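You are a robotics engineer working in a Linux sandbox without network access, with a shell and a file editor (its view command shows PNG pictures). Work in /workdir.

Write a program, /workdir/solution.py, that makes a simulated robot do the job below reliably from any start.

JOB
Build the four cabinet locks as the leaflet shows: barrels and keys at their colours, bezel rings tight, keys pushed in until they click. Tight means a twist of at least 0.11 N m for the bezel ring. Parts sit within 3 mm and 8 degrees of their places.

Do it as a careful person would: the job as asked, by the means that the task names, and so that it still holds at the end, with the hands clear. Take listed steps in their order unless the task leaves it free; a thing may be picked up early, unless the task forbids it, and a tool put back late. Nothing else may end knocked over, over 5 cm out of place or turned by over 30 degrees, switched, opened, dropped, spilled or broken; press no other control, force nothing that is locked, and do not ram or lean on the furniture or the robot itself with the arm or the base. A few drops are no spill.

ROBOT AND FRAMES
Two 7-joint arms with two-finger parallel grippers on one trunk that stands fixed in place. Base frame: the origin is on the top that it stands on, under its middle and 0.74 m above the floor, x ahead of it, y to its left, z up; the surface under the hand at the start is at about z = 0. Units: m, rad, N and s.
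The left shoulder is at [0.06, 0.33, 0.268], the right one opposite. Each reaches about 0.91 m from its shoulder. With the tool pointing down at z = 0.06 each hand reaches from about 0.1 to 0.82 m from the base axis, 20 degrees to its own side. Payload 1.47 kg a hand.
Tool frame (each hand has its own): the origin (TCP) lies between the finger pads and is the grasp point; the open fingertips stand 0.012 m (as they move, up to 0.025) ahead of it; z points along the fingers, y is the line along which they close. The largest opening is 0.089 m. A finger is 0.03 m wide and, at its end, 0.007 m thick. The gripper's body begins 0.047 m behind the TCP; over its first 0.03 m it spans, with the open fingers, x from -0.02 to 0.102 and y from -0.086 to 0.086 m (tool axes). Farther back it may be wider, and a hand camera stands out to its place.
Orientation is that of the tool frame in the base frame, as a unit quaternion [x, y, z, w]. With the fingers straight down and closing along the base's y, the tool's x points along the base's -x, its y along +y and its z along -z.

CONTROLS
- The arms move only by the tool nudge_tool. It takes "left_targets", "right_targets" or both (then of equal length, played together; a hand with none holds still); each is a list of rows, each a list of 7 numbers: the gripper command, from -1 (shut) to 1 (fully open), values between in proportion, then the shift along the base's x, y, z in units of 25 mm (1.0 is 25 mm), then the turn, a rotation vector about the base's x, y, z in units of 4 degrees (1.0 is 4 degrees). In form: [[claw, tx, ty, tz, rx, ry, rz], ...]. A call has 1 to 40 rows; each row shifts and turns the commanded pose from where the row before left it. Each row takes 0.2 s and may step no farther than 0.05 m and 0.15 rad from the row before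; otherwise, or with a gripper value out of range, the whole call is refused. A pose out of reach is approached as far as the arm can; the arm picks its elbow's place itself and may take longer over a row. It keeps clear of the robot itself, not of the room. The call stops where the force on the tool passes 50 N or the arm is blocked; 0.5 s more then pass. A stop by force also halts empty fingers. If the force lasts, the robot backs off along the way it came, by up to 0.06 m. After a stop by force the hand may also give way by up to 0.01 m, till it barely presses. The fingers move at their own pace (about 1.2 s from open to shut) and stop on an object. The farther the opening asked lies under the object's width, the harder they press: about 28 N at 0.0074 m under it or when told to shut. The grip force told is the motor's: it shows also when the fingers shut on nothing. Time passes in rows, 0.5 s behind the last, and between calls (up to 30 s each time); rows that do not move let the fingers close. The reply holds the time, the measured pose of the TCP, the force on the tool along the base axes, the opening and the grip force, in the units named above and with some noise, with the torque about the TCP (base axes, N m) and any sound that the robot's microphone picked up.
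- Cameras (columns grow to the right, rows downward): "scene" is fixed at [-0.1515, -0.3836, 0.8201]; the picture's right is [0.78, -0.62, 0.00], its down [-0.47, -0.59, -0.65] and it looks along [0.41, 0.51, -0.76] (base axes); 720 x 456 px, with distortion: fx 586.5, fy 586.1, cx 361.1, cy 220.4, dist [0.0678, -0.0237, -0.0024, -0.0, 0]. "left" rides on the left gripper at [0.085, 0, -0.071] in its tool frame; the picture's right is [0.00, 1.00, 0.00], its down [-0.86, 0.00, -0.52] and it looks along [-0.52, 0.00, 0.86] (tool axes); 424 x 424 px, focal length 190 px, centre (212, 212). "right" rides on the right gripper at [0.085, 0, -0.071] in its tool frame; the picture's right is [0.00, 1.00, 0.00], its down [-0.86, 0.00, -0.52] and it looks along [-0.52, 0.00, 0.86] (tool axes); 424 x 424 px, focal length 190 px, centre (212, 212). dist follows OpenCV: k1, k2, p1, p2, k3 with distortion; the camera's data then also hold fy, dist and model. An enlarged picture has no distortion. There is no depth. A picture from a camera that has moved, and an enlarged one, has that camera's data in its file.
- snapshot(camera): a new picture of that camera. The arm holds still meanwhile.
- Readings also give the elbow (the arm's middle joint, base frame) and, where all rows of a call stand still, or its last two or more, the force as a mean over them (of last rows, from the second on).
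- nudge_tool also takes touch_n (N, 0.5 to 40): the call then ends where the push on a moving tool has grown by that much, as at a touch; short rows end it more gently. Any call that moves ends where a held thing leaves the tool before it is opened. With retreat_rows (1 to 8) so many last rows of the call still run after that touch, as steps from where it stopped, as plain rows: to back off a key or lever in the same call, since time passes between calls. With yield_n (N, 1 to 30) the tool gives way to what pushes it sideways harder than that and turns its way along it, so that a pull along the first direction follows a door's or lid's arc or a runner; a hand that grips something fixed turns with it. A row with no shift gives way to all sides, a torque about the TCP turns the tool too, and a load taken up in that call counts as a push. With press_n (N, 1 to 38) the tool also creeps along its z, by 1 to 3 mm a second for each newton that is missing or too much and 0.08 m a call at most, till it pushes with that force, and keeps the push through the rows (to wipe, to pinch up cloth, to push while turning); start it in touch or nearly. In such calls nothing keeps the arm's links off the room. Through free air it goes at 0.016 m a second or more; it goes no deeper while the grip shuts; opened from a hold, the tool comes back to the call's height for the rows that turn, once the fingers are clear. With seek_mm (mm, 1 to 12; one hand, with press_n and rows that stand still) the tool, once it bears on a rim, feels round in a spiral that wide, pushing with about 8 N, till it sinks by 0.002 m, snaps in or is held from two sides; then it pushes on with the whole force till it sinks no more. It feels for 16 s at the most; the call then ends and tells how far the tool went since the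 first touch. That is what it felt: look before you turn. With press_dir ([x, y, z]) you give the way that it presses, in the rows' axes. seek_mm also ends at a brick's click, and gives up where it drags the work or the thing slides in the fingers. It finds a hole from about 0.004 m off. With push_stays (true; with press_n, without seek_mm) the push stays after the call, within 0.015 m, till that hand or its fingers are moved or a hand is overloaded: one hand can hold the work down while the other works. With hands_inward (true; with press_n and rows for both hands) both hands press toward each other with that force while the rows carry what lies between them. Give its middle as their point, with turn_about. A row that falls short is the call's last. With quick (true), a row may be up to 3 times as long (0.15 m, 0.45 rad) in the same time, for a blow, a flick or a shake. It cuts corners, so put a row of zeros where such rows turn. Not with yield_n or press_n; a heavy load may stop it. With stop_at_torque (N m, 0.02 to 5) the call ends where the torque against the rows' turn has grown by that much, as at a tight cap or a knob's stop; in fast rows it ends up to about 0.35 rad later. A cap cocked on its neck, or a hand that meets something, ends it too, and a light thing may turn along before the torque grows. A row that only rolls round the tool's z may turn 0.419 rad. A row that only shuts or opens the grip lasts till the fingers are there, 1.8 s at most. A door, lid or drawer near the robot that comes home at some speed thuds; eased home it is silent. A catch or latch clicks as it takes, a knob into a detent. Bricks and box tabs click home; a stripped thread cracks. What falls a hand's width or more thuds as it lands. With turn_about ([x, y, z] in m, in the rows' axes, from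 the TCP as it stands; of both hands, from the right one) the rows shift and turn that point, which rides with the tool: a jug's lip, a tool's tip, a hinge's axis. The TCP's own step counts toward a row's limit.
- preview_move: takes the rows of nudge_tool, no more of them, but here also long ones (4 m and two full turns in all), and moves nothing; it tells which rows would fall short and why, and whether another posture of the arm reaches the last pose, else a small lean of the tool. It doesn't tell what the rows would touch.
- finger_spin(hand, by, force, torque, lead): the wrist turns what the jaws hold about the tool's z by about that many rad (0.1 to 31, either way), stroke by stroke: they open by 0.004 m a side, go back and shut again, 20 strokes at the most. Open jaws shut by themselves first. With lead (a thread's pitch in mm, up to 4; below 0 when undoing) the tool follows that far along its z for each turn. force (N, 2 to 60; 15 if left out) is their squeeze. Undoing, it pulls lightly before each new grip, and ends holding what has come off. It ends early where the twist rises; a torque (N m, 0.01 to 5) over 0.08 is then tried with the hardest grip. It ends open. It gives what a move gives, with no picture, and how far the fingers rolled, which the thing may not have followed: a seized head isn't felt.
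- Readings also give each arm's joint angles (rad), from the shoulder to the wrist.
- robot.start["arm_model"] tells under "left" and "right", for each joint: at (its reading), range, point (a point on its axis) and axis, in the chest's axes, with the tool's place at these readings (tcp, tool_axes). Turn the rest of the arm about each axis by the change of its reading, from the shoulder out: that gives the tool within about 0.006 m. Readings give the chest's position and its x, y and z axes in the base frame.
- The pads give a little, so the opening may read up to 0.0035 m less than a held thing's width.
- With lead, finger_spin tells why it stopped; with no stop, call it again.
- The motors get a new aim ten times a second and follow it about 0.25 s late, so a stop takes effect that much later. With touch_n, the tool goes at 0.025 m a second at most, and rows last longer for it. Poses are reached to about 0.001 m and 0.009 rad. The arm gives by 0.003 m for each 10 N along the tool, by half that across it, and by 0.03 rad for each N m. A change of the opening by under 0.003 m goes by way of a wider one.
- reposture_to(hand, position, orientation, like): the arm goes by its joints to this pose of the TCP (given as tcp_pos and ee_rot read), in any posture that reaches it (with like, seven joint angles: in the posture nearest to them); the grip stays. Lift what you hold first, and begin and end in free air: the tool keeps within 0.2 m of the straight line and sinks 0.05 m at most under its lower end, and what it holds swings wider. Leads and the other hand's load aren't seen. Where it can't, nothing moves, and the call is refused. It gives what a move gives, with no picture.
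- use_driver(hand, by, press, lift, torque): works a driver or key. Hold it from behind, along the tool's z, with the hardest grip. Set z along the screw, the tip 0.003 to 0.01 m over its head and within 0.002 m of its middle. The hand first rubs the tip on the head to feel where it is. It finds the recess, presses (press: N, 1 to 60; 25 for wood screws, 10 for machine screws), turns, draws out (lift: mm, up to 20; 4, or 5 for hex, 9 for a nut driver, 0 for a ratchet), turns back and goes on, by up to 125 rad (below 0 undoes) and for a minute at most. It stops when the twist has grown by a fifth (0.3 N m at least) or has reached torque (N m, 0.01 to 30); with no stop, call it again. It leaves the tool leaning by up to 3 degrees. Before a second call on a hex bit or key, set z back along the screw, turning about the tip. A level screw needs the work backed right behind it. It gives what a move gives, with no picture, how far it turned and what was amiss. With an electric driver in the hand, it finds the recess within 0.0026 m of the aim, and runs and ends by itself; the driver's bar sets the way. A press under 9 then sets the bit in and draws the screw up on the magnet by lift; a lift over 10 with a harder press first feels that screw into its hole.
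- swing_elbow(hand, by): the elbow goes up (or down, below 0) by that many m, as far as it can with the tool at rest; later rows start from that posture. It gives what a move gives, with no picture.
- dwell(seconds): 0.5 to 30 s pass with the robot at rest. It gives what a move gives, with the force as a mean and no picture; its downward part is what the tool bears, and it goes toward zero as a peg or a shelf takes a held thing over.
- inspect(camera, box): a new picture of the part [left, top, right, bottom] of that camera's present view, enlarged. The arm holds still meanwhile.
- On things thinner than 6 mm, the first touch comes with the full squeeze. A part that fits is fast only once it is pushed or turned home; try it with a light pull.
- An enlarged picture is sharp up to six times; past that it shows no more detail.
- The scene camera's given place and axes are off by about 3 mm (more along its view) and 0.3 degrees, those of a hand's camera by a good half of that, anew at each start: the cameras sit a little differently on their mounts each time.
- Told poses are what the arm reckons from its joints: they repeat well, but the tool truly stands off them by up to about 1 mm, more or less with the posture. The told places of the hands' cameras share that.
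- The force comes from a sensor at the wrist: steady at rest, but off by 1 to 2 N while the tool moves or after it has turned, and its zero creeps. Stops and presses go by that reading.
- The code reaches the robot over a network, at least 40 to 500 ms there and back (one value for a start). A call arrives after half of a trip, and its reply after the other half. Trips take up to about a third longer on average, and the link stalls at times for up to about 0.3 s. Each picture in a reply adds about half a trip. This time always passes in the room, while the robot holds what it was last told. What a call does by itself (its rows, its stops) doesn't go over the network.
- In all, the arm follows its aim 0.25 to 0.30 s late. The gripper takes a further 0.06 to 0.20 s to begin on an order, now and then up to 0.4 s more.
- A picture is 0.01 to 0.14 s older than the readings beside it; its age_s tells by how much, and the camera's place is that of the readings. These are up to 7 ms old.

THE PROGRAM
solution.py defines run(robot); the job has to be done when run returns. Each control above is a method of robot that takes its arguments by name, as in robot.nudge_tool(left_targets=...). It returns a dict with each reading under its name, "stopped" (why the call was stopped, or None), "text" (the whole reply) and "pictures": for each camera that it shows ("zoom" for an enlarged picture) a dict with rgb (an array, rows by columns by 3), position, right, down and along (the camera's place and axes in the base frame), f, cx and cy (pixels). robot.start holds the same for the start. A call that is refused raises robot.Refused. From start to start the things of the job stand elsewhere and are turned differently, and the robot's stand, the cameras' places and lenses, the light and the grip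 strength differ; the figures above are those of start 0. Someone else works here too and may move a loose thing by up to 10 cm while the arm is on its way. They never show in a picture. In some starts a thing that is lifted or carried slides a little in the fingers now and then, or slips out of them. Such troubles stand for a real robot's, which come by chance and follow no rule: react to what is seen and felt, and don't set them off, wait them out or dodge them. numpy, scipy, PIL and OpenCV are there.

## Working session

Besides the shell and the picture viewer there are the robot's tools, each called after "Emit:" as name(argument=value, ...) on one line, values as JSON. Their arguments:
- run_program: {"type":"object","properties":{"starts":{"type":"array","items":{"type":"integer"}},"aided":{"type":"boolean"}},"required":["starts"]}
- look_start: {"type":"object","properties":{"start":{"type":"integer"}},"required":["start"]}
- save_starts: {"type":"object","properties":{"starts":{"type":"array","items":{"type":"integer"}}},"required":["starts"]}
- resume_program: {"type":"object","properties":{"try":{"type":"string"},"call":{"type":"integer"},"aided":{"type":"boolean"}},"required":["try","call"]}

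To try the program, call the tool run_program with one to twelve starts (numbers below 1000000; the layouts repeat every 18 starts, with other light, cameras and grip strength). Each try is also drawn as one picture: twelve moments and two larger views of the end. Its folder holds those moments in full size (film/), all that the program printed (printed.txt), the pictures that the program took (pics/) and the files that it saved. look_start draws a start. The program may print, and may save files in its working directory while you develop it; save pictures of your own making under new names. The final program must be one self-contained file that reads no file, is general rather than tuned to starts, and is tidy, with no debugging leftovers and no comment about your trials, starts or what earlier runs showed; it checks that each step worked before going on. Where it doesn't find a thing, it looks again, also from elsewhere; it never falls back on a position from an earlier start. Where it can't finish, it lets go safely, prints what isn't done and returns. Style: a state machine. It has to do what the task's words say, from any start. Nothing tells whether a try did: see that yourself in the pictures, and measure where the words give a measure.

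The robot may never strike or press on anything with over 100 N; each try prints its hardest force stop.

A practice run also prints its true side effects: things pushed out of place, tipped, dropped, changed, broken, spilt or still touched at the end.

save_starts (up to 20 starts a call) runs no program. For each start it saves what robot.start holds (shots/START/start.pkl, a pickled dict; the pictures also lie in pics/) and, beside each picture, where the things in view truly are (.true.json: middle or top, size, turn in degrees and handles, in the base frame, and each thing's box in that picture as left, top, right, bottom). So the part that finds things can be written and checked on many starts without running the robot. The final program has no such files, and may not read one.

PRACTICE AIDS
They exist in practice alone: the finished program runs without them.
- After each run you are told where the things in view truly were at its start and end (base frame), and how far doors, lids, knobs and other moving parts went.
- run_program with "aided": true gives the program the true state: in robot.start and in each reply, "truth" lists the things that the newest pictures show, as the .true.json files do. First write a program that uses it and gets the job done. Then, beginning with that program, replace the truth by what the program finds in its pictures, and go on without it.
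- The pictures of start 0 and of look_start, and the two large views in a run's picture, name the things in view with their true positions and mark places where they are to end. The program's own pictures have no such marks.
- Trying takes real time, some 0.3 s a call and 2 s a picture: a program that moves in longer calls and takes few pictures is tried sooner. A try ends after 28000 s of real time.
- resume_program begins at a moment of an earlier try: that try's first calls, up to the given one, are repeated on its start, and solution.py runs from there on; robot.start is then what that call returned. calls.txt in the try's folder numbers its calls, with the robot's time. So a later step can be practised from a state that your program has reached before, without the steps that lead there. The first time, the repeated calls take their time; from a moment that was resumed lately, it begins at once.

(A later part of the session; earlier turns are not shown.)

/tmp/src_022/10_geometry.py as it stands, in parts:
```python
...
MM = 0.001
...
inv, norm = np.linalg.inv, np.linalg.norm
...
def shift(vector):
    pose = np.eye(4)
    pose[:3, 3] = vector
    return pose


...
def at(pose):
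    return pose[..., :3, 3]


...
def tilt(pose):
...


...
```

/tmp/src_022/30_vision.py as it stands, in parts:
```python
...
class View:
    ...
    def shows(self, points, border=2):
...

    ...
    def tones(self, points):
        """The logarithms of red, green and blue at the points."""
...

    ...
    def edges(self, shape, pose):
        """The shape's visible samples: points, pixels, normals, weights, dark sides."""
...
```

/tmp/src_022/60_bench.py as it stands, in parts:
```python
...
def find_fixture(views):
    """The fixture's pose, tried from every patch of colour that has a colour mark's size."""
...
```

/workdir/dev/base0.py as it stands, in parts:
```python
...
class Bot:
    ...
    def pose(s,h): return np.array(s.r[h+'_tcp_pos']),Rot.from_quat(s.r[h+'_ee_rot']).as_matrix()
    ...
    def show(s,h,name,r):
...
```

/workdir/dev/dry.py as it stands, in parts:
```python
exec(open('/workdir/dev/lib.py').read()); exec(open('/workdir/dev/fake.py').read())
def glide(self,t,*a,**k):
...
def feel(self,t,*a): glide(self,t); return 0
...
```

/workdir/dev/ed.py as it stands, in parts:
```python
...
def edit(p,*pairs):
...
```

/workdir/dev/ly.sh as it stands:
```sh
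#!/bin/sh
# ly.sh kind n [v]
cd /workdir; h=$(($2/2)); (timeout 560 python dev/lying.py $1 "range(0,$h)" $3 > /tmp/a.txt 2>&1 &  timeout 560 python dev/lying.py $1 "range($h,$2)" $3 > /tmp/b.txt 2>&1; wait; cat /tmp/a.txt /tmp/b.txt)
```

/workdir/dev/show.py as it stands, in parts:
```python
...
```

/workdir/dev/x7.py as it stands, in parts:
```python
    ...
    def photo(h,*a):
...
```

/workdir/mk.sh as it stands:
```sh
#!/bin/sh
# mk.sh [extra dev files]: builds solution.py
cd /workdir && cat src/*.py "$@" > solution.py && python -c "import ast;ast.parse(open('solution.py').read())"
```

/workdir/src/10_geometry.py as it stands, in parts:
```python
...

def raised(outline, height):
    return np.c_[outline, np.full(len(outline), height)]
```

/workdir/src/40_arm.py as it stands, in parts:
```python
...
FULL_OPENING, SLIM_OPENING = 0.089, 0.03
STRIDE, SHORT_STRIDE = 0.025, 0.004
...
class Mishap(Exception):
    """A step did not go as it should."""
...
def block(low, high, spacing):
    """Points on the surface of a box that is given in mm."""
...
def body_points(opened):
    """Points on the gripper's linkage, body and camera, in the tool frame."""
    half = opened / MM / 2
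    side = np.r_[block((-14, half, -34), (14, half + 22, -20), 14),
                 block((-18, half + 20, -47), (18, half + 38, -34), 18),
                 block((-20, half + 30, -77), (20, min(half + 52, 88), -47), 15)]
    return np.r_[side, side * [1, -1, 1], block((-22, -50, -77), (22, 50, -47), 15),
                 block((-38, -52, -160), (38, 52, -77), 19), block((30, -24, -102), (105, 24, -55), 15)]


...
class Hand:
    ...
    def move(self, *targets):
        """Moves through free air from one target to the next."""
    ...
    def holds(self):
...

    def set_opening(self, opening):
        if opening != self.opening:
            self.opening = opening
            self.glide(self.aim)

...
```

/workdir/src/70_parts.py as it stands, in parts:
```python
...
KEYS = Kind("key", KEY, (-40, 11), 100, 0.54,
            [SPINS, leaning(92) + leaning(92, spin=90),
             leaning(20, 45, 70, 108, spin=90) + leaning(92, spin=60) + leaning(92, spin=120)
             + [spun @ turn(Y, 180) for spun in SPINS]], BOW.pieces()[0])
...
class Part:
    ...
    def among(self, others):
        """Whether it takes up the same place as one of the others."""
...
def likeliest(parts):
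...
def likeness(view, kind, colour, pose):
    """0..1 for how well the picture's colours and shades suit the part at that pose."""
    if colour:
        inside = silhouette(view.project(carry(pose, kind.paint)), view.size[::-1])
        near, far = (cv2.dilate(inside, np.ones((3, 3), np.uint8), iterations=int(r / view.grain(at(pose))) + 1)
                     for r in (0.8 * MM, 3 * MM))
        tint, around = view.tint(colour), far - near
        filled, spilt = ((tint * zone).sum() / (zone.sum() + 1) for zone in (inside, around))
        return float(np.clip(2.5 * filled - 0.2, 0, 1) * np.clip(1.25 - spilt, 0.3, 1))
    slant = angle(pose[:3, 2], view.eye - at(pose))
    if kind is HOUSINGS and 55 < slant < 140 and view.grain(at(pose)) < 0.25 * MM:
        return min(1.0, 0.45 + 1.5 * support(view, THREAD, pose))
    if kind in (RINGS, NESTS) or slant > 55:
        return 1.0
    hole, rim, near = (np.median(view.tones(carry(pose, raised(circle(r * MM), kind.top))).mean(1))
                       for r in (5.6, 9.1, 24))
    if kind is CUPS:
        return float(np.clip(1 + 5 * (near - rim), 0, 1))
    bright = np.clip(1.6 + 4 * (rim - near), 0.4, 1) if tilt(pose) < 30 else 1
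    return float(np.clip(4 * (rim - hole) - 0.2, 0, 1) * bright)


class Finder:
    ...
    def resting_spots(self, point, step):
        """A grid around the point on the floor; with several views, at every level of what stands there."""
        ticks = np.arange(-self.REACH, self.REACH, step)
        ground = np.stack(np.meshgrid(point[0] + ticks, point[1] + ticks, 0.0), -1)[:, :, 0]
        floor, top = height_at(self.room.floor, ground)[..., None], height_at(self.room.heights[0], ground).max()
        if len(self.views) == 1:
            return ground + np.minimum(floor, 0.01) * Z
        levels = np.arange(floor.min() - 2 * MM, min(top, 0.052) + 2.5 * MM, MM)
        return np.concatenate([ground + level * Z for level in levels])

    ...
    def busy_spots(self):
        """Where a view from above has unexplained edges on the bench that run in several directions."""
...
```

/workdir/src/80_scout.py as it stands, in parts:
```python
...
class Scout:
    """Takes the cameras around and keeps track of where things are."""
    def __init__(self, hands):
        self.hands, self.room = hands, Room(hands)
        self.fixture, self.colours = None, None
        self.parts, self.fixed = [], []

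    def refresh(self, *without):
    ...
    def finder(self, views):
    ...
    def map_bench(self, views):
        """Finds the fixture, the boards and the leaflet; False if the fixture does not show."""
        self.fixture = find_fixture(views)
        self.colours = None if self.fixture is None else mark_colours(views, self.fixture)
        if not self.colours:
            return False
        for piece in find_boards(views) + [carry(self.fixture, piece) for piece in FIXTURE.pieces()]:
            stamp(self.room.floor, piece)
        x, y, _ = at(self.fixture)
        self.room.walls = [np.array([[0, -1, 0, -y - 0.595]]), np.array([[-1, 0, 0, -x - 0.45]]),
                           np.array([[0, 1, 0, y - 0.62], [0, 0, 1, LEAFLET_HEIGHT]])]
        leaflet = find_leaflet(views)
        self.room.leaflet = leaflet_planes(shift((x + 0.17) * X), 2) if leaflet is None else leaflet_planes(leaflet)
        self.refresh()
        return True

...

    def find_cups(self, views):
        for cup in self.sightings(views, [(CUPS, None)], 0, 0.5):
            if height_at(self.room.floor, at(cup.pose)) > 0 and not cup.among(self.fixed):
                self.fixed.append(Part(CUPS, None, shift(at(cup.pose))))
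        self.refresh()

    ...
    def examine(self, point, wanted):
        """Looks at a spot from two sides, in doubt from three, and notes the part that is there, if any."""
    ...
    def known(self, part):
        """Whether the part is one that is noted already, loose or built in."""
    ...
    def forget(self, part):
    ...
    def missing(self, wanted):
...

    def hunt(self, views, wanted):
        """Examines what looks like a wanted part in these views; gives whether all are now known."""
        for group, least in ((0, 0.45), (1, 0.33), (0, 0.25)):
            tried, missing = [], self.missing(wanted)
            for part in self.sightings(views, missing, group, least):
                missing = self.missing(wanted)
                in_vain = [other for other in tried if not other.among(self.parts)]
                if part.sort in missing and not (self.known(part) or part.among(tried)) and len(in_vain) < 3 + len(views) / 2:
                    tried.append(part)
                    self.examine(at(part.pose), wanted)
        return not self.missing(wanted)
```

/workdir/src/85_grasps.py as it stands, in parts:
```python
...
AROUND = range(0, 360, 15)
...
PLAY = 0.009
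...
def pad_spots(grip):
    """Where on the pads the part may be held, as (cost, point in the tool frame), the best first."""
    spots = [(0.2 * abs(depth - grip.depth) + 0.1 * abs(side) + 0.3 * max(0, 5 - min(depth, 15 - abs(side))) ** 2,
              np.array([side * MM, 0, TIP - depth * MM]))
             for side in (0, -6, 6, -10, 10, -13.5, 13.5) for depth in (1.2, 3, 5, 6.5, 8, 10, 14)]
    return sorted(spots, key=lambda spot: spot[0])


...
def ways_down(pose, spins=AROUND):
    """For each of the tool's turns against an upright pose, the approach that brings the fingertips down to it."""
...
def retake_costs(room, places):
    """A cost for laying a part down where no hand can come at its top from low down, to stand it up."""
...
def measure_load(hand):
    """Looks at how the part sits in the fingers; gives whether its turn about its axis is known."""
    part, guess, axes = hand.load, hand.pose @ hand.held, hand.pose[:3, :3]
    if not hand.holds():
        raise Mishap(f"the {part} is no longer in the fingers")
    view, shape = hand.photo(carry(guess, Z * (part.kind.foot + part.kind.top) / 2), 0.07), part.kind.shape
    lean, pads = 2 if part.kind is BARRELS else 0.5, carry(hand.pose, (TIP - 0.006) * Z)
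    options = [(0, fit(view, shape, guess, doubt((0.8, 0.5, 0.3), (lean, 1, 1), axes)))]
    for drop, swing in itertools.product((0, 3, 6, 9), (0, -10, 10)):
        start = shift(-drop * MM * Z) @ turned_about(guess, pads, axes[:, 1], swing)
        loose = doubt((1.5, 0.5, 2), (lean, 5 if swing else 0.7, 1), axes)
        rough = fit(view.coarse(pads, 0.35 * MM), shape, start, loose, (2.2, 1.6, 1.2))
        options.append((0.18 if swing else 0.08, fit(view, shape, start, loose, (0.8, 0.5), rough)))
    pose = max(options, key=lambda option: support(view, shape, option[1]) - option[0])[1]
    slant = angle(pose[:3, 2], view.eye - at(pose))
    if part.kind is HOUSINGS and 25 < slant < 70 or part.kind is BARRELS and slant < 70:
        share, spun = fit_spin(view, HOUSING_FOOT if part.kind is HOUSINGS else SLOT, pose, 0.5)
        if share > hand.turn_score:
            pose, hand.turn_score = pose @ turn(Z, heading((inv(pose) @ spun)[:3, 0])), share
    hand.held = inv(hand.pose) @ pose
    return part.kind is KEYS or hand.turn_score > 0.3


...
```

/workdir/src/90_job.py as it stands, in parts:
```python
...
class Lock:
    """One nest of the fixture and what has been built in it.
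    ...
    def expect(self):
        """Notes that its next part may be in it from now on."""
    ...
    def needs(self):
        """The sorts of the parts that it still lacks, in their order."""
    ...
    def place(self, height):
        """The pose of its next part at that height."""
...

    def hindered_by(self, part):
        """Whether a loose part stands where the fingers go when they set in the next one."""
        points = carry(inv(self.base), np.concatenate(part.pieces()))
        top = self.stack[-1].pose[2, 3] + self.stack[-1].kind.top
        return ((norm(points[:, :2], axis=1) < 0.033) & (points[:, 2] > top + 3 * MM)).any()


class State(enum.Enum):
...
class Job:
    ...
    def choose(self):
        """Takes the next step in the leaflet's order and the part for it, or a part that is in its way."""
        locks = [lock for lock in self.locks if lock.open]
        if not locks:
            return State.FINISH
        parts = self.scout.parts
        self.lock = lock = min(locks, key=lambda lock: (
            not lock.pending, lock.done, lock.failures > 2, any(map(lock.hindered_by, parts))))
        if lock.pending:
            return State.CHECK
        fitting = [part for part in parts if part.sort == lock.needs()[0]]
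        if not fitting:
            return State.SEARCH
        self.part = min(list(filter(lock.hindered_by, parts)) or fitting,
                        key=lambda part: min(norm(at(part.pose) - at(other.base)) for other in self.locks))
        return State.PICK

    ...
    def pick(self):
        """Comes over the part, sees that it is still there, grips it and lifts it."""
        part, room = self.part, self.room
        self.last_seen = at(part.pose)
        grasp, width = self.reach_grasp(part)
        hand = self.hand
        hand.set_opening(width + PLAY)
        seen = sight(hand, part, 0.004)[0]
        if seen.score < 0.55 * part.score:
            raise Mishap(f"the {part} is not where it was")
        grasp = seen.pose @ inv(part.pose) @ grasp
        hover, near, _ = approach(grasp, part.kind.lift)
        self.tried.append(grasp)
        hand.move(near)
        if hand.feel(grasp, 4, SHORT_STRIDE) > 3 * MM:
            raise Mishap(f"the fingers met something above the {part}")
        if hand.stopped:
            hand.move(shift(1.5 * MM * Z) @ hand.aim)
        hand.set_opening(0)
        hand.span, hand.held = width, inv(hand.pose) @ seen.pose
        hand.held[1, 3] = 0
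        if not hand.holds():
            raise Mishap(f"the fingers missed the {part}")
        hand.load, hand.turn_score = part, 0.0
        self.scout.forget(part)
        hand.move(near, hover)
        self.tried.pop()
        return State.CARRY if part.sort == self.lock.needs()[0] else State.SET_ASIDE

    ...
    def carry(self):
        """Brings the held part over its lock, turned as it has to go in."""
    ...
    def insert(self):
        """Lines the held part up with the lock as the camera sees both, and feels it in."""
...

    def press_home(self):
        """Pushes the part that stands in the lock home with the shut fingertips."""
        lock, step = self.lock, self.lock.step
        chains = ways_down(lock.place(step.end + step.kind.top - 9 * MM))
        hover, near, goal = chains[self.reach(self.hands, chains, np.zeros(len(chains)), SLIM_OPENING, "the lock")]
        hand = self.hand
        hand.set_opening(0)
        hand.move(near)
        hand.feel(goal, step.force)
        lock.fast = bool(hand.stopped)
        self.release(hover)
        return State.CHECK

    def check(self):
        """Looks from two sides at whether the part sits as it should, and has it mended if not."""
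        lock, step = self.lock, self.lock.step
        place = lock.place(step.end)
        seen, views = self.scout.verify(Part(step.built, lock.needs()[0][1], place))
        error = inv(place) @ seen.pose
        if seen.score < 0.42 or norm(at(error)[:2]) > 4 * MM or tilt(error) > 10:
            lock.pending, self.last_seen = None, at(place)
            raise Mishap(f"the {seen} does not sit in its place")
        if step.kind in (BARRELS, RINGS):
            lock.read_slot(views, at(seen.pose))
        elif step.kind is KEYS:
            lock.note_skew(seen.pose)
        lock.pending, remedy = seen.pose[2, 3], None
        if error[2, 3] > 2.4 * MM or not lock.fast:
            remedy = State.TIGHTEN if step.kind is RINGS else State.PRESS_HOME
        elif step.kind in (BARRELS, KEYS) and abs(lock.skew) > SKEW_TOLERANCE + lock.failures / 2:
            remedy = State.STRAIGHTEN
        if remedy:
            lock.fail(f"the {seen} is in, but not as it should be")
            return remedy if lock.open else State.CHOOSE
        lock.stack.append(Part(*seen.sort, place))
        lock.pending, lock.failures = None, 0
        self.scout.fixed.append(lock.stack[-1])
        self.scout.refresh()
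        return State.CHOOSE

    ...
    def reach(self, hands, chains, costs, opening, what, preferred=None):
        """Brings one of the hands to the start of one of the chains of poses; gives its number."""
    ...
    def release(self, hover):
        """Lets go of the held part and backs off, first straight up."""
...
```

View /tmp/m.png

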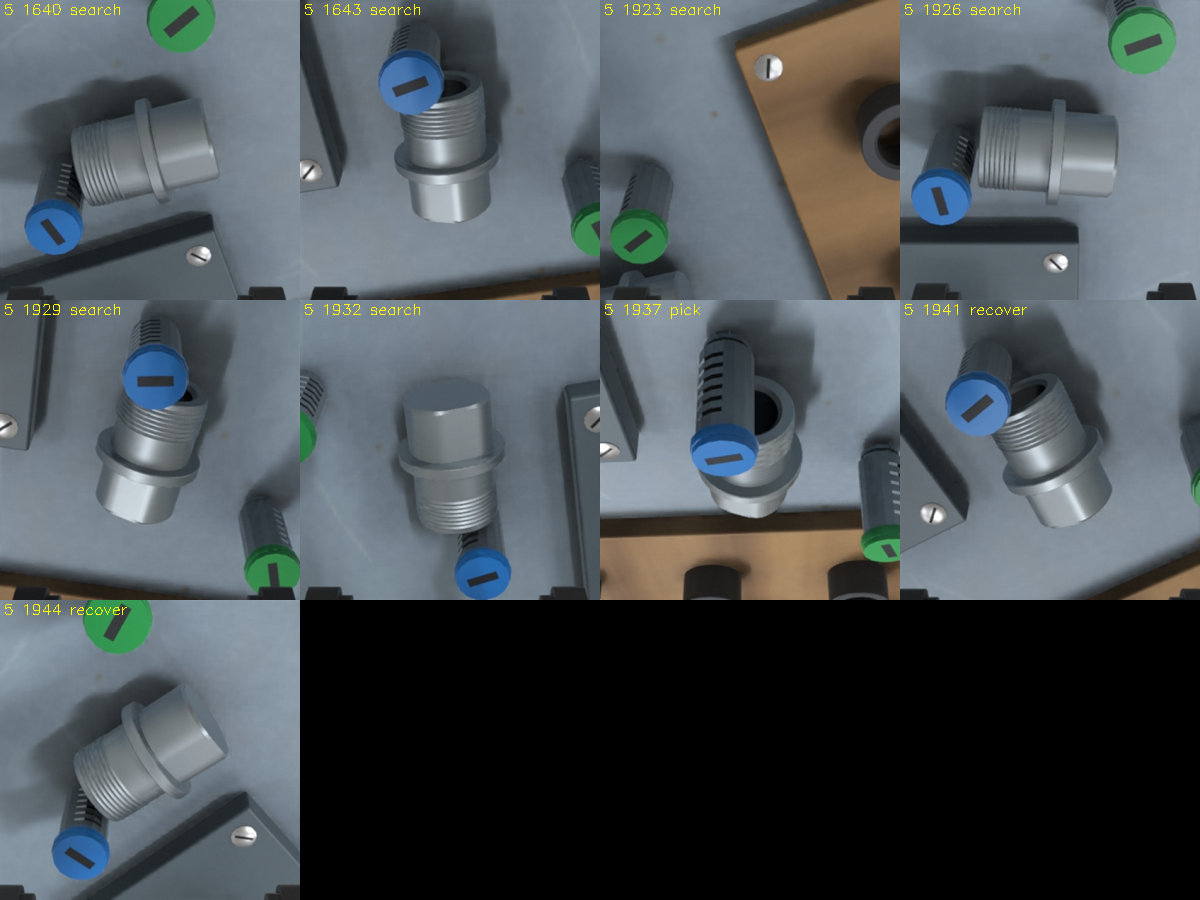

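```bash
cd /workdir && python - <<'E'
import sys; sys.path.insert(0,'/workdir/dev'); from ed import edit
edit('40',("""                 block((-38, -52, -160), (38, 52, -77), 19), block((30, -24, -102), (105, 24, -55), 15)]""",
"""                 block((-38, -52, -160), (38, 52, -77), 19), block((-56, -20, -160), (-47, 20, -77), 42),
                 block((30, -24, -102), (105, 24, -55), 15)]"""))
edit('10',("def raised(outline, height):",'''def grid(point, reach, step):
    """A level square of points around one."""
    ticks = np.arange(-reach, reach, step)
    return point + np.stack(np.meshgrid(ticks, ticks, 0.0), -1)[:, :, 0]


def raised(outline, height):'''))
edit('70',("""    bright = np.clip(1.6 + 4 * (rim - near), 0.4, 1) if tilt(pose) < 30 else 1
    return float(np.clip(4 * (rim - hole) - 0.2, 0, 1) * bright)
""","""    bore = np.clip(4 * (rim - hole) - 0.2, 0, 1)
    return float(bore * np.clip(1.6 + 4 * (rim - near), 0.4, 1) if tilt(pose) < 30 else max(bore, 0.6))


def change(view, earlier, point):
    \"\"\"0..1 for how unlike the bench around a point looks to how any of the earlier views shows it.\"\"\"
    patch = grid(point, 0.022, MM)
    return 1 - max((cv2.matchTemplate(other.tones(patch), view.tones(patch[7:-7, 7:-7]), cv2.TM_CCOEFF_NORMED).max()
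                    for other in earlier if other.shows(point, 25)), default=1)
"""),("""        ticks = np.arange(-self.REACH, self.REACH, step)
        ground = np.stack(np.meshgrid(point[0] + ticks, point[1] + ticks, 0.0), -1)[:, :, 0]
""","""        ground = grid(point * [1, 1, 0], self.REACH, step)
"""))
s=open('src/80_scout.py').read()
a=s.index('    def hunt(self, views, wanted):')
s=s[:a]+'''    def hunt(self, views, wanted):
        """Examines what may be a wanted part in these views; gives whether all are now known."""
        standing, fallen, faint = (functools.partial(self.sightings, group=group, least=least)
                                   for group, least in ((0, 0.45), (1, 0.33), (0, 0.25)))
        for leads in (standing, self.changes, fallen, faint):
            tried = []
            for part in leads(views, self.missing(wanted)):
                if sum(not other.among(self.parts) for other in tried) >= 3 + len(views) / 2:
                    break
                if part.sort in self.missing(wanted) and not (self.known(part) or part.among(tried)):
                    tried.append(part)
                    self.examine(at(part.pose), wanted)
        return not self.missing(wanted)


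'''
s=s.replace('''    def find_cups(self, views):''','''    def changes(self, views, sorts):
        """Parts of these sorts wherever views from above show something that the first ones did not."""
        found = [Part(*sort, shift(spot), change(view, self.first_views, spot)) for view in views if sorts
                 for spot in self.finder([view]).busy_spots() if view.shows(spot, 25) for sort in sorts]
        return likeliest(part for part in found if part.score > 0.25)

    def find_cups(self, views):''').replace("        self.parts, self.fixed = [], []\n","        self.parts, self.fixed, self.first_views = [], [], []\n").replace("""        self.fixture = find_fixture(views)
""","""        self.first_views, self.fixture = views, find_fixture(views)
""")
open('src/80_scout.py','w').write(s)
edit('85',("""    part, guess, axes = hand.load, hand.pose @ hand.held, hand.pose[:3, :3]
    if not hand.holds():
        raise Mishap(f"the {part} is no longer in the fingers")
    view, shape = hand.photo(carry(guess, Z * (part.kind.foot + part.kind.top) / 2), 0.07), part.kind.shape
""","""    part, guess, axes = hand.load, hand.pose @ hand.held, hand.pose[:3, :3]
    view, shape = hand.photo(carry(guess, Z * (part.kind.foot + part.kind.top) / 2), 0.07), part.kind.shape
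    hand.check_load()
"""),("(1.2, 3, 5, 6.5, 8, 10, 14)","(1.2, 2, 3, 5, 6.5, 8, 10, 14)"))
edit('40',("""    def set_opening(self, opening):""","""    def check_load(self):
        if not self.holds():
            raise Mishap(f"the {self.load} is no longer in the fingers")

    def set_opening(self, opening):"""))
edit('90',("""            if not hand.holds():
                raise Mishap(f"the {hand.load} left the fingers")
""","""            hand.check_load()
"""),
("""    def hindered_by(self, part):""","""    def contains(self, part):
        \"\"\"Whether the part is its next one and stands in it; the farther out, the more it may lean.\"\"\"
        step = self.step
        error = inv(self.place(step.seat)) @ part.pose
        out = max(error[2, 3], 0)
        return (part.kind in (step.kind, step.built) and part.colour == self.needs()[0][1] and out < step.entry - 3 * MM
                and norm(at(error)[:2]) < 4 * MM + 0.7 * out and tilt(error) < 10 + 0.5 * out / MM)

    def hindered_by(self, part):"""),
("""        if lock.pending:
            return State.CHECK
        fitting""","""        for part in filter(lock.contains, parts):
            self.scout.forget(part)
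            lock.expect()
        if lock.pending:
            return State.CHECK
        fitting"""),
("""        error = inv(place) @ seen.pose
        if seen.score < 0.42 or norm(at(error)[:2]) > 4 * MM or tilt(error) > 10:""","""        if seen.score < 0.42 or not lock.contains(seen):"""),
("if error[2, 3] > 2.4 * MM or not lock.fast:","if lock.pending - place[2, 3] > 2.4 * MM or not lock.fast:"),
("""        hand = self.hand
        hand.set_opening(width + PLAY)
        seen = sight""","""        hand = self.hand
        self.tried.append(grasp)
        hand.set_opening(width + PLAY)
        seen = sight"""),("""        self.tried.append(grasp)
        hand.move(near)
        if hand.feel(grasp, 4""","""        hand.move(near)
        if hand.feel(grasp, 4"""),("        part, room = self.part, self.room\n        self.last_seen","        part = self.part\n        self.last_seen"))
s=open('src/90_job.py').read()
a=s.index('    def press_home(self):'); b=s.index('    def check(self):')
s=s[:a]+'''    def press_home(self):
        """Pushes the part in the lock home with the shut fingertips; a key, which may lean, is held by its edges."""
        lock, step = self.lock, self.lock.step
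        height, spins, opening = step.kind.top + 3 * MM, AROUND, SLIM_OPENING
        if step.kind is KEYS:
            height, spins, opening = -3 * MM, (90 + lock.skew, 270 + lock.skew), 0.056
        chains = ways_down(lock.place(lock.pending + height), spins)
        hover, near, start = chains[self.reach(self.hands, chains, np.zeros(len(chains)), opening, "the lock")]
        hand = self.hand
        hand.set_opening(opening)
        hand.move(near)
        if hand.feel(start, 4, SHORT_STRIDE) > 4 * MM:
            raise Mishap(f"the fingers met something above the {step.kind.name}")
        hand.set_opening(0)
        hand.feel(shift((step.end - lock.pending - 8 * MM) * Z) @ start, step.force)
        lock.fast |= bool(hand.stopped) or "snap" in hand.text
        self.release(hover)
        return State.CHECK

'''+s[b:]
open('src/90_job.py','w').write(s)
E
(timeout 500 python dev/dry.py 0 1 2 3 4 5 6 7 8 > /tmp/a2.txt 2>&1 & timeout 500 python dev/dry.py 9 10 11 12 13 14 15 16 17 > /tmp/b2.txt 2>&1; wait; cat /tmp/a.txt /tmp/b.txt | sed 's/ [0-9.]*s$//; s/] [0-9]* moves.*//' > /tmp/o1; cat /tmp/a2.txt /tmp/b2.txt | sed 's/ [0-9.]*s$//; s/] [0-9]* moves.*//' > /tmp/o2; diff /tmp/o1 /tmp/o2 | cut -c1-130; grep -c "4, 4, 4, 4" /tmp/o2)
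```

```text
10c10
<     housing [327.   1.  14.] tilt 99 right tooltilt 24 pitch -75 [ 1.4  0.  19.6] 0.028
---
>     housing [327.   1.  14.] tilt 99 right tooltilt 24 pitch -75 [-21.5   0.   27.1] 0.021
11a12
>     housing [127. -10.  17.] tilt 0 right tooltilt 8 pitch 8 [ 2.2  0.  30.8] 0.021
17a19
>     housing [126.  45.  17.] tilt 0 left tooltilt 8 pitch 8 [ 2.2  0.  30.8] 0.021
22a25
>     bezel ring [201. 212.  12.] tilt 20 right tooltilt 2 pitch 22 [ 1.7  0.  24.2] 0.0286
43c46
<     bezel ring [139. 388.   7.] tilt 0 left tooltilt 30 pitch 30 [ 2.3  0.  27.7] 0.0286
---
>     bezel ring [139. 388.   7.] tilt 0 left tooltilt 30 pitch 30 [ 2.3 -0.  26.9] 0.0286
61,62c64,65
<     housing [78. 15. 17.] tilt 0 left tooltilt 30 pitch 30 [-0.7 -0.  15.7] 0.028
<     aside housing [210. -60.  17.]
---
>     housing [78. 15. 17.] tilt 0 right tooltilt 60 pitch -60 [-4.7  0.  16.2] 0.028
>     aside housing [430.   0.  17.]
64c67,70
<     blue barrel [ 317. -153.    8.] tilt 84 right tooltilt 39 pitch 45 [-3.1 -0.  27.4] 0.014400000000000001
---
>     blue barrel [ 317. -153.    8.] tilt 84 right tooltilt 24 pitch 60 [-0.8  0.  27.4] 0.014400000000000001
>     aside blue barrel [430. -40.   7.]
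>     blue barrel [430. -40.   7.] tilt 90 right tooltilt 30 pitch -60 [-2.7  0.  29.4] 0.014400000000000001
>     aside blue barrel [370. 100.  17.]
87c93
<     bezel ring [123. 261.   7.] tilt 0 right tooltilt 22 pitch 22 [-4.3  0.  28. ] 0.0286
---
>     bezel ring [123. 261.   7.] tilt 0 right tooltilt 22 pitch 22 [-4.3  0.  27.2] 0.0286
18
```

```bash
cd /workdir && python - <<'E'
import sys; sys.path.insert(0,'/workdir/dev'); from ed import edit
edit('40',("""19), block((-56, -20, -160), (-47, 20, -77), 42),
                 block((30, -24, -102), (105, 24, -55), 15)]""","""19), [[-0.055, 0, -0.077]],
                 block((30, -24, -102), (105, 24, -55), 15)]"""))
E
cat > dev/dryall.sh <<'E'
#!/bin/sh
cd /workdir; timeout 500 python dev/dry.py 0 1 2 3 4 5 6 7 8 > /tmp/a2.txt 2>&1 & timeout 500 python dev/dry.py 9 10 11 12 13 14 15 16 17 > /tmp/b2.txt 2>&1; wait
cat /tmp/a2.txt /tmp/b2.txt | sed 's/ [0-9.]*s$//; s/] [0-9]* moves.*//' > /tmp/o2; diff /tmp/o1 /tmp/o2 | cut -c1-110; grep -c "4, 4, 4, 4" /tmp/o2
E
chmod +x dev/dryall.sh; dev/dryall.sh; grep -A1 -E "PICK.*(blue barrel|housing)" runs/021_start102/trace.txt | grep grasp | cut -c14-120
```

```text
10,11c10,12
<     housing [327.   1.  14.] tilt 99 right tooltilt 24 pitch -75 [ 1.4  0.  19.6] 0.028
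<     aside housing [ 430. -140.   17.]
---
>     housing [327.   1.  14.] tilt 99 left tooltilt 24 pitch -75 [-21.5   0.   27.1] 0.021
>     aside housing [410. 120.  17.]
>     housing [127. -10.  17.] tilt 0 right tooltilt 8 pitch 8 [ 2.2  0.  30.8] 0.021
43c44
<     bezel ring [139. 388.   7.] tilt 0 left tooltilt 30 pitch 30 [ 2.3  0.  27.7] 0.0286
---
>     bezel ring [139. 388.   7.] tilt 0 left tooltilt 30 pitch 30 [ 2.3 -0.  26.9] 0.0286
61,62c62,63
<     housing [78. 15. 17.] tilt 0 left tooltilt 30 pitch 30 [-0.7 -0.  15.7] 0.028
<     aside housing [210. -60.  17.]
---
>     housing [78. 15. 17.] tilt 0 right tooltilt 60 pitch -60 [-4.7  0.  16.2] 0.028
>     aside housing [430.   0.  17.]
64c65,68
<     blue barrel [ 317. -153.    8.] tilt 84 right tooltilt 39 pitch 45 [-3.1 -0.  27.4] 0.014400000000000001
---
>     blue barrel [ 317. -153.    8.] tilt 84 right tooltilt 24 pitch 60 [-0.8  0.  27.4] 0.014400000000000001
>     aside blue barrel [430. -40.   7.]
>     blue barrel [430. -40.   7.] tilt 90 right tooltilt 30 pitch -60 [-2.7  0.  29.4] 0.014400000000000001
>     aside blue barrel [370. 100.  17.]
87c91
<     bezel ring [123. 261.   7.] tilt 0 right tooltilt 22 pitch 22 [-4.3  0.  28. ] 0.0286
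---
>     bezel ring [123. 261.   7.] tilt 0 right tooltilt 22 pitch 22 [-4.3  0.  27.2] 0.0286
18
 grasp right [353.1, 35.9, 44.5] tilt 180.0 yaw 115.6 held [0.0, 0.0, 27.0] tilt 180.0 yaw -120.0 q [0.87, 
 grasp right [152.4, -34.8, 44.5] tilt 180.0 yaw 2.2 held [-0.0, 0.0, 27.0] tilt 180.0 yaw 135.0 q [1.23, -
 grasp right [86.2, 14.6, 30.7] tilt 150.0 yaw -2.7 held [-0.8, 0.0, 15.7] tilt 150.0 yaw -162.8 q [0.96, -
 grasp right [209.8, -59.3, 44.5] tilt 180.0 yaw 134.3 held [0.0, 0.0, 27.0] tilt 180.0 yaw -45.0 q [1.06, 
 grasp left [78.3, 210.9, 49.3] tilt 158.0 yaw -77.5 held [6.0, 0.0, 31.8] tilt 158.0 yaw 104.0 q [1.36, -0
 grasp left [317.5, -145.3, 27.4] tilt 179.0 yaw -90.1 held [6.0, 0.0, 20.0] tilt 90.0 yaw -64.8 q [1.08, 0
 grasp left [196.3, -100.1, 31.3] tilt 155.9 yaw -177.6 held [-2.7, -0.0, 27.3] tilt 120.0 yaw -0.0 q [1.36
 grasp right [429.8, 41.7, 46.7] tilt 180.0 yaw 48.7 held [0.0, 0.0, 29.7] tilt 180.0 yaw 165.0 q [0.76, 0.
```

```bash
cd /workdir
./mk.sh dev/trace.py dev/x7.py; du -sh runs; df -h /workdir | tail -1
```

```text
5.8G	runs
/dev/vda        252G  7.5G   74G  10% /
```

Emit:
run_program(starts=[2,5,10,12,13,16,17], aided=true)

```text
start 2: the program ran to its end; ended at 1682 s after 1076 calls; force stops 0; side effects: none; picture: runs/030_start2/film.png
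truly, at the start (base frame, m): lock housing middle [0.357, 0.109, 0.018], turned -5.0 degrees; red barrel middle [0.336, -0.085, 0.017], turned 74.0 degrees; lock housing middle [0.153, 0.163, 0.018], turned 21.0 degrees; yellow barrel middle [0.21, -0.124, 0.025], turned 106.0 degrees; lock housing middle [0.328, 0.002, 0.013], turned 90.0 degrees; green barrel middle [0.384, -0.078, 0.017], turned -57.0 degrees; lock housing middle [0.127, -0.01, 0.018], turned 48.0 degrees; blue barrel middle [0.249, -0.157, 0.025], turned -90.0 degrees; bezel ring middle [0.065, 0.134, 0.007], turned 144.0 degrees; red key middle [0.249, -0.216, 0.033], turned -90.0 degrees; bezel ring middle [0.329, 0.248, 0.015], turned -40.0 degrees; yellow key middle [0.357, -0.216, 0.033], turned -90.0 degrees; bezel ring middle [0.272, 0.384, 0.007], turned 122.0 degrees; green key middle [0.195, -0.216, 0.033], turned -90.0 degrees; bezel ring middle [0.388, 0.306, 0.015], turned 160.0 degrees; blue key middle [0.303, -0.216, 0.033], turned -90.0 degrees
truly, at the end (base frame, m): lock housing middle [0.246, 0.076, 0.028], turned -92.0 degrees; red barrel middle [0.246, 0.132, 0.032], turned 87.0 degrees; lock housing middle [0.246, 0.132, 0.028], turned 87.0 degrees; yellow barrel middle [0.238, -0.172, 0.015], turned 43.0 degrees; lock housing middle [0.246, -0.036, 0.028], turned -93.0 degrees; green barrel middle [0.246, 0.02, 0.032], turned -90.0 degrees; lock housing middle [0.246, 0.02, 0.028], turned 86.0 degrees; blue barrel middle [0.246, -0.035, 0.032], turned -92.0 degrees; bezel ring middle [0.246, 0.02, 0.045], turned 129.0 degrees; red key middle [0.246, 0.132, 0.049], turned -92.0 degrees; bezel ring middle [0.246, 0.132, 0.045], turned -56.0 degrees; yellow key middle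 [0.357, -0.216, 0.033], turned -90.0 degrees; bezel ring middle [0.272, 0.384, 0.007], turned 122.0 degrees; green key middle [0.247, 0.02, 0.049], turned -90.0 degrees; bezel ring middle [0.246, -0.036, 0.045], turned 45.0 degrees; blue key middle [0.246, -0.035, 0.049], turned -91.0 degrees
Not done: the yellow lock lacks its barrel, bezel ring, key (no hand can reach the yellow barrel).

start 5: the program ran to its end; ended at 2154 s after 1352 calls; force stops 0; side effects: none; picture: runs/030_start5/film.png
truly, at the start (base frame, m): lock housing middle [0.238, -0.07, 0.018], turned -46.0 degrees; red barrel middle [0.197, -0.157, 0.017], turned -70.0 degrees; lock housing middle [0.457, 0.317, 0.018], turned -37.0 degrees; yellow barrel middle [0.238, -0.237, 0.025], turned -25.0 degrees; lock housing middle [0.4, -0.009, 0.018], turned -168.0 degrees; green barrel middle [0.41, -0.187, 0.017], turned -160.0 degrees; lock housing middle [0.107, 0.195, 0.018], turned -161.0 degrees; blue barrel middle [0.309, -0.107, 0.027], turned 114.0 degrees; bezel ring middle [0.25, 0.241, 0.015], turned 80.0 degrees; red key middle [0.299, -0.316, 0.033], turned -90.0 degrees; bezel ring middle [0.351, 0.327, 0.007], turned 168.0 degrees; yellow key middle [0.407, -0.316, 0.033], turned -90.0 degrees; bezel ring middle [0.327, 0.177, 0.015], turned -70.0 degrees; green key middle [0.245, -0.316, 0.033], turned -90.0 degrees; bezel ring middle [0.559, 0.158, 0.007], turned -9.0 degrees; blue key middle [0.353, -0.316, 0.033], turned -90.0 degrees
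truly, at the end (base frame, m): lock housing middle [0.296, 0.032, 0.028], turned -91.0 degrees; red barrel middle [0.296, 0.031, 0.032], turned -90.0 degrees; lock housing middle [0.296, -0.137, 0.028], turned -90.0 degrees; yellow barrel middle [0.296, -0.023, 0.032], turned -90.0 degrees; lock housing middle [0.296, -0.024, 0.028], turned -93.0 degrees; green barrel middle [0.296, -0.08, 0.032], turned -92.0 degrees; lock housing middle [0.296, -0.08, 0.028], turned -92.0 degrees; blue barrel middle [0.296, -0.137, 0.032], turned 86.0 degrees; bezel ring middle [0.296, -0.024, 0.045], turned 44.0 degrees; red key middle [0.296, 0.031, 0.049], turned 90.0 degrees; bezel ring middle [0.296, -0.137, 0.045], turned 106.0 degrees; yellow key middle [0.297, -0.023, 0.049], turned -90.0 degrees; bezel ring middle [0.296, 0.032, 0.045], turned -108.0 degrees; green key middle [0.297, -0.08, 0.049], turned -92.0 degrees; bezel ring middle [0.296, -0.08, 0.045], turned -65.0 degrees; blue key middle [0.297, -0.137, 0.049], turned -90.0 degrees

start 10: the program ran to its end; ended at 2859 s after 1964 calls; force stops 0; side effects: none; picture: runs/030_start10/film.png
truly, at the start (base frame, m): lock housing middle [0.254, -0.109, 0.028], turned 104.0 degrees; red barrel middle [0.353, -0.257, 0.025], turned -90.0 degrees; lock housing middle [0.224, 0.082, 0.018], turned 45.0 degrees; yellow barrel middle [0.173, -0.071, 0.017], turned 103.0 degrees; lock housing middle [0.125, 0.244, 0.018], turned -117.0 degrees; green barrel middle [0.559, -0.254, 0.017], turned -155.0 degrees; lock housing middle [0.431, -0.159, 0.018], turned -21.0 degrees; blue barrel middle [0.386, -0.166, 0.017], turned -101.0 degrees; bezel ring middle [0.217, 0.164, 0.015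], turned -4.0 degrees; red key middle [0.299, -0.316, 0.033], turned -90.0 degrees; bezel ring middle [0.18, 0.255, 0.007], turned 161.0 degrees; yellow key middle [0.407, -0.316, 0.033], turned -90.0 degrees; bezel ring middle [0.275, 0.2, 0.015], turned -105.0 degrees; green key middle [0.245, -0.316, 0.033], turned -90.0 degrees; bezel ring middle [0.289, 0.304, 0.007], turned 121.0 degrees; blue key middle [0.353, -0.316, 0.033], turned -90.0 degrees
truly, at the end (base frame, m): lock housing middle [0.296, -0.023, 0.028], turned 88.0 degrees; red barrel middle [0.296, 0.032, 0.032], turned -91.0 degrees; lock housing middle [0.296, -0.136, 0.028], turned -90.0 degrees; yellow barrel middle [0.296, -0.023, 0.032], turned 90.0 degrees; lock housing middle [0.296, 0.032, 0.028], turned -92.0 degrees; green barrel middle [0.532, -0.259, 0.007], turned -112.0 degrees; lock housing middle [0.296, -0.08, 0.028], turned -88.0 degrees; blue barrel middle [0.297, -0.136, 0.032], turned -91.0 degrees; bezel ring middle [0.296, 0.032, 0.045], turned -20.0 degrees; red key middle [0.29, 0.032, 0.061], turned -91.0 degrees; bezel ring middle [0.21, -0.06, 0.007], turned -176.0 degrees; yellow key middle [0.296, -0.023, 0.049], turned -90.0 degrees; bezel ring middle [0.296, -0.023, 0.045], turned -133.0 degrees; green key middle [0.245, -0.316, 0.033], turned -90.0 degrees; bezel ring middle [0.289, 0.304, 0.007], turned 121.0 degrees; blue key middle [0.353, -0.316, 0.033], turned -90.0 degrees
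Not done: the red lock lacks its key (the key was not found).
Not done: the green lock lacks its barrel, bezel ring, key (the green barrel is not where it was).
Not done: the blue lock lacks its bezel ring, key (its part could not be brought into place).

start 12: the program ran to its end; ended at 2708 s after 1675 calls; force stops 0; side effects: none; picture: runs/030_start12/film.png
truly, at the start (base frame, m): lock housing middle [0.354, 0.036, 0.018], turned 55.0 degrees; red barrel middle [0.336, -0.213, 0.025], turned -134.0 degrees; lock housing middle [0.078, 0.015, 0.018], turned 111.0 degrees; yellow barrel middle [0.219, -0.121, 0.017], turned 106.0 degrees; lock housing middle [0.077, 0.217, 0.018], turned -147.0 degrees; green barrel middle [0.373, -0.202, 0.025], turned -14.0 degrees; lock housing middle [0.153, -0.034, 0.018], turned -42.0 degrees; blue barrel middle [0.318, -0.152, 0.007], turned 0.0 degrees; bezel ring middle [0.14, 0.1, 0.007], turned -26.0 degrees; red key middle [0.299, -0.266, 0.033], turned -90.0 degrees; bezel ring middle [0.395, 0.246, 0.015], turned 116.0 degrees; yellow key middle [0.407, -0.266, 0.033], turned -90.0 degrees; bezel ring middle [0.422, 0.103, 0.007], turned 134.0 degrees; green key middle [0.245, -0.266, 0.033], turned -90.0 degrees; bezel ring middle [0.416, 0.186, 0.015], turned 14.0 degrees; blue key middle [0.353, -0.266, 0.033], turned -90.0 degrees
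truly, at the end (base frame, m): lock housing middle [0.296, 0.082, 0.028], turned 87.0 degrees; red barrel middle [0.296, 0.082, 0.032], turned -93.0 degrees; lock housing middle [0.296, -0.029, 0.028], turned -86.0 degrees; lock housing middle [0.296, -0.085, 0.028], turned 86.0 degrees; green barrel middle [0.386, -0.204, 0.015], turned -25.0 degrees; lock housing middle [0.296, 0.027, 0.028], turned -92.0 degrees; blue barrel middle [0.296, -0.085, 0.032], turned 90.0 degrees; bezel ring middle [0.172, 0.044, 0.007], turned -27.0 degrees; red key middle [0.291, 0.082, 0.061], turned 87.0 degrees; bezel ring middle [0.296, -0.085, 0.045], turned 79.0 degrees; yellow key middle [0.296, 0.027, 0.049], turned -90.0 degrees; bezel ring middle [0.296, 0.082, 0.045], turned 116.0 degrees; green key middle [0.245, -0.266, 0.033], turned -90.0 degrees; bezel ring middle [0.296, 0.027, 0.045], turned -26.0 degrees; blue key middle [0.297, -0.085, 0.049], turned -90.0 degrees; cabinet lock leaflet middle [0.606, -0.002, 0.133], turned -91.0 degrees
Not done: the red lock lacks its key (the key was not found).
Not done: the green lock lacks its barrel, bezel ring, key (no hand can reach the green barrel).

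start 13: the program ran to its end; ended at 2697 s after 1385 calls; force stops 0; side effects: none; picture: runs/030_start13/film.png
truly, at the start (base frame, m): lock housing middle [0.356, 0.344, 0.026], turned -61.0 degrees; red barrel middle [0.267, -0.141, 0.025], turned 71.0 degrees; lock housing middle [0.149, 0.035, 0.018], turned -147.0 degrees; yellow barrel middle [0.228, -0.129, 0.025], turned -138.0 degrees; lock housing middle [0.435, 0.066, 0.018], turned 164.0 degrees; green barrel middle [0.365, -0.187, 0.025], turned 135.0 degrees; lock housing middle [0.204, 0.019, 0.018], turned -133.0 degrees; blue barrel middle [0.302, -0.064, 0.027], turned 52.0 degrees; bezel ring middle [0.061, 0.215, 0.007], turned 66.0 degrees; red key middle [0.299, -0.216, 0.033], turned -90.0 degrees; bezel ring middle [0.282, 0.225, 0.015], turned 131.0 degrees; yellow key middle [0.407, -0.216, 0.033], turned -90.0 degrees; bezel ring middle [0.391, 0.21, 0.012], turned -89.0 degrees; green key middle [0.245, -0.216, 0.033], turned -90.0 degrees; bezel ring middle [0.511, 0.316, 0.007], turned -92.0 degrees; blue key middle [0.353, -0.216, 0.033], turned -90.0 degrees
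truly, at the end (base frame, m): lock housing middle [0.296, -0.036, 0.028], turned -94.0 degrees; red barrel middle [0.295, 0.133, 0.032], turned 89.0 degrees; lock housing middle [0.296, 0.02, 0.028], turned 86.0 degrees; lock housing middle [0.296, 0.076, 0.028], turned 86.0 degrees; lock housing middle [0.296, 0.133, 0.028], turned -90.0 degrees; blue barrel middle [0.296, -0.036, 0.032], turned 90.0 degrees; bezel ring middle [0.296, 0.02, 0.045], turned 32.0 degrees; red key middle [0.378, 0.202, 0.003], turned 156.0 degrees; bezel ring middle [0.296, 0.133, 0.045], turned 5.0 degrees; yellow key middle [0.297, 0.075, 0.049], turned -95.0 degrees; bezel ring middle [0.296, 0.076, 0.045], turned -78.0 degrees; green key middle [0.297, 0.019, 0.049], turned -90.0 degrees; bezel ring middle [0.296, -0.036, 0.045], turned 153.0 degrees; blue key middle [0.297, -0.036, 0.049], turned -90.0 degrees; cabinet lock leaflet middle [0.604, 0.03, 0.133], turned -90.0 degrees
Not done: the red lock lacks its key (no hand can reach the red key).

start 16: the program ran to its end; ended at 2173 s after 1227 calls; force stops 0; side effects: none; picture: runs/030_start16/film.png
truly, at the start (base frame, m): lock housing middle [0.222, 0.241, 0.026], turned -24.0 degrees; red barrel middle [0.37, -0.267, 0.025], turned 83.0 degrees; lock housing middle [0.107, 0.087, 0.018], turned -102.0 degrees; yellow barrel middle [0.182, -0.157, 0.017], turned -51.0 degrees; lock housing middle [0.509, 0.203, 0.018], turned -49.0 degrees; green barrel middle [0.449, -0.155, 0.017], turned 96.0 degrees; lock housing middle [0.165, -0.013, 0.018], turned -169.0 degrees; blue barrel middle [0.262, -0.149, 0.027], turned 28.0 degrees; bezel ring middle [0.121, 0.193, 0.007], turned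 -109.0 degrees; red key middle [0.299, -0.316, 0.033], turned -90.0 degrees; bezel ring middle [0.325, 0.175, 0.015], turned -42.0 degrees; yellow key middle [0.407, -0.316, 0.033], turned -90.0 degrees; bezel ring middle [0.382, 0.213, 0.015], turned 177.0 degrees; green key middle [0.245, -0.316, 0.033], turned -90.0 degrees; bezel ring middle [0.451, 0.165, 0.011], turned 149.0 degrees; blue key middle [0.353, -0.316, 0.033], turned -90.0 degrees
truly, at the end (base frame, m): lock housing middle [0.296, -0.023, 0.028], turned -89.0 degrees; red barrel middle [0.296, 0.032, 0.032], turned 87.0 degrees; lock housing middle [0.296, -0.136, 0.028], turned -94.0 degrees; lock housing middle [0.296, -0.08, 0.028], turned -94.0 degrees; green barrel middle [0.296, -0.08, 0.032], turned 89.0 degrees; lock housing middle [0.296, 0.032, 0.028], turned 86.0 degrees; blue barrel middle [0.296, -0.136, 0.032], turned -92.0 degrees; bezel ring middle [0.296, -0.136, 0.045], turned -43.0 degrees; red key middle [0.308, -0.282, 0.011], turned 82.0 degrees; bezel ring middle [0.296, 0.032, 0.045], turned -42.0 degrees; yellow key middle [0.297, -0.023, 0.049], turned -90.0 degrees; bezel ring middle [0.296, -0.023, 0.045], turned 172.0 degrees; green key middle [0.297, -0.08, 0.05], turned -90.0 degrees; bezel ring middle [0.296, -0.08, 0.045], turned 106.0 degrees; blue key middle [0.297, -0.136, 0.049], turned -91.0 degrees; cabinet lock leaflet middle [0.581, -0.142, 0.133], turned -89.0 degrees
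Not done: the red lock lacks its key (no hand can reach the red key).

start 17: the program ran to its end; ended at 2128 s after 1238 calls; force stops 0; side effects: none; picture: runs/030_start17/film.png
truly, at the start (base frame, m): lock housing middle [0.305, 0.048, 0.028], turned 25.0 degrees; red barrel middle [0.398, 0.016, 0.017], turned -100.0 degrees; lock housing middle [0.431, 0.393, 0.018], turned 4.0 degrees; yellow barrel middle [0.207, -0.096, 0.017], turned -157.0 degrees; lock housing middle [0.399, 0.263, 0.026], turned -95.0 degrees; green barrel middle [0.397, -0.055, 0.017], turned 162.0 degrees; lock housing middle [0.171, -0.018, 0.018], turned 140.0 degrees; blue barrel middle [0.268, -0.151, 0.025], turned -168.0 degrees; bezel ring middle [0.123, 0.261, 0.007], turned -111.0 degrees; red key middle [0.299, -0.216, 0.033], turned -90.0 degrees; bezel ring middle [0.318, 0.262, 0.015], turned -96.0 degrees; yellow key middle [0.407, -0.216, 0.033], turned -90.0 degrees; bezel ring middle [0.333, 0.315, 0.015], turned -90.0 degrees; green key middle [0.245, -0.216, 0.033], turned -90.0 degrees; bezel ring middle [0.442, 0.142, 0.007], turned 152.0 degrees; blue key middle [0.353, -0.216, 0.033], turned -90.0 degrees
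truly, at the end (base frame, m): lock housing middle [0.296, 0.02, 0.028], turned -94.0 degrees; red barrel middle [0.296, 0.133, 0.032], turned -90.0 degrees; lock housing middle [0.296, 0.077, 0.028], turned -92.0 degrees; yellow barrel middle [0.296, 0.076, 0.032], turned -93.0 degrees; lock housing middle [0.296, -0.035, 0.028], turned -93.0 degrees; green barrel middle [0.296, 0.02, 0.032], turned 90.0 degrees; lock housing middle [0.296, 0.133, 0.028], turned 86.0 degrees; bezel ring middle [0.296, -0.035, 0.045], turned -37.0 degrees; red key middle [0.297, 0.133, 0.049], turned -90.0 degrees; bezel ring middle [0.296, 0.133, 0.045], turned -105.0 degrees; yellow key middle [0.369, -0.224, 0.011], turned -173.0 degrees; bezel ring middle [0.296, 0.02, 0.045], turned -133.0 degrees; green key middle [0.296, 0.02, 0.049], turned -90.0 degrees; bezel ring middle [0.296, 0.077, 0.045], turned 135.0 degrees; blue key middle [0.296, -0.035, 0.049], turned -90.0 degrees; cabinet lock leaflet middle [0.59, 0.052, 0.133], turned -94.0 degrees
Not done: the yellow lock lacks its key (no hand can reach the yellow key).
```

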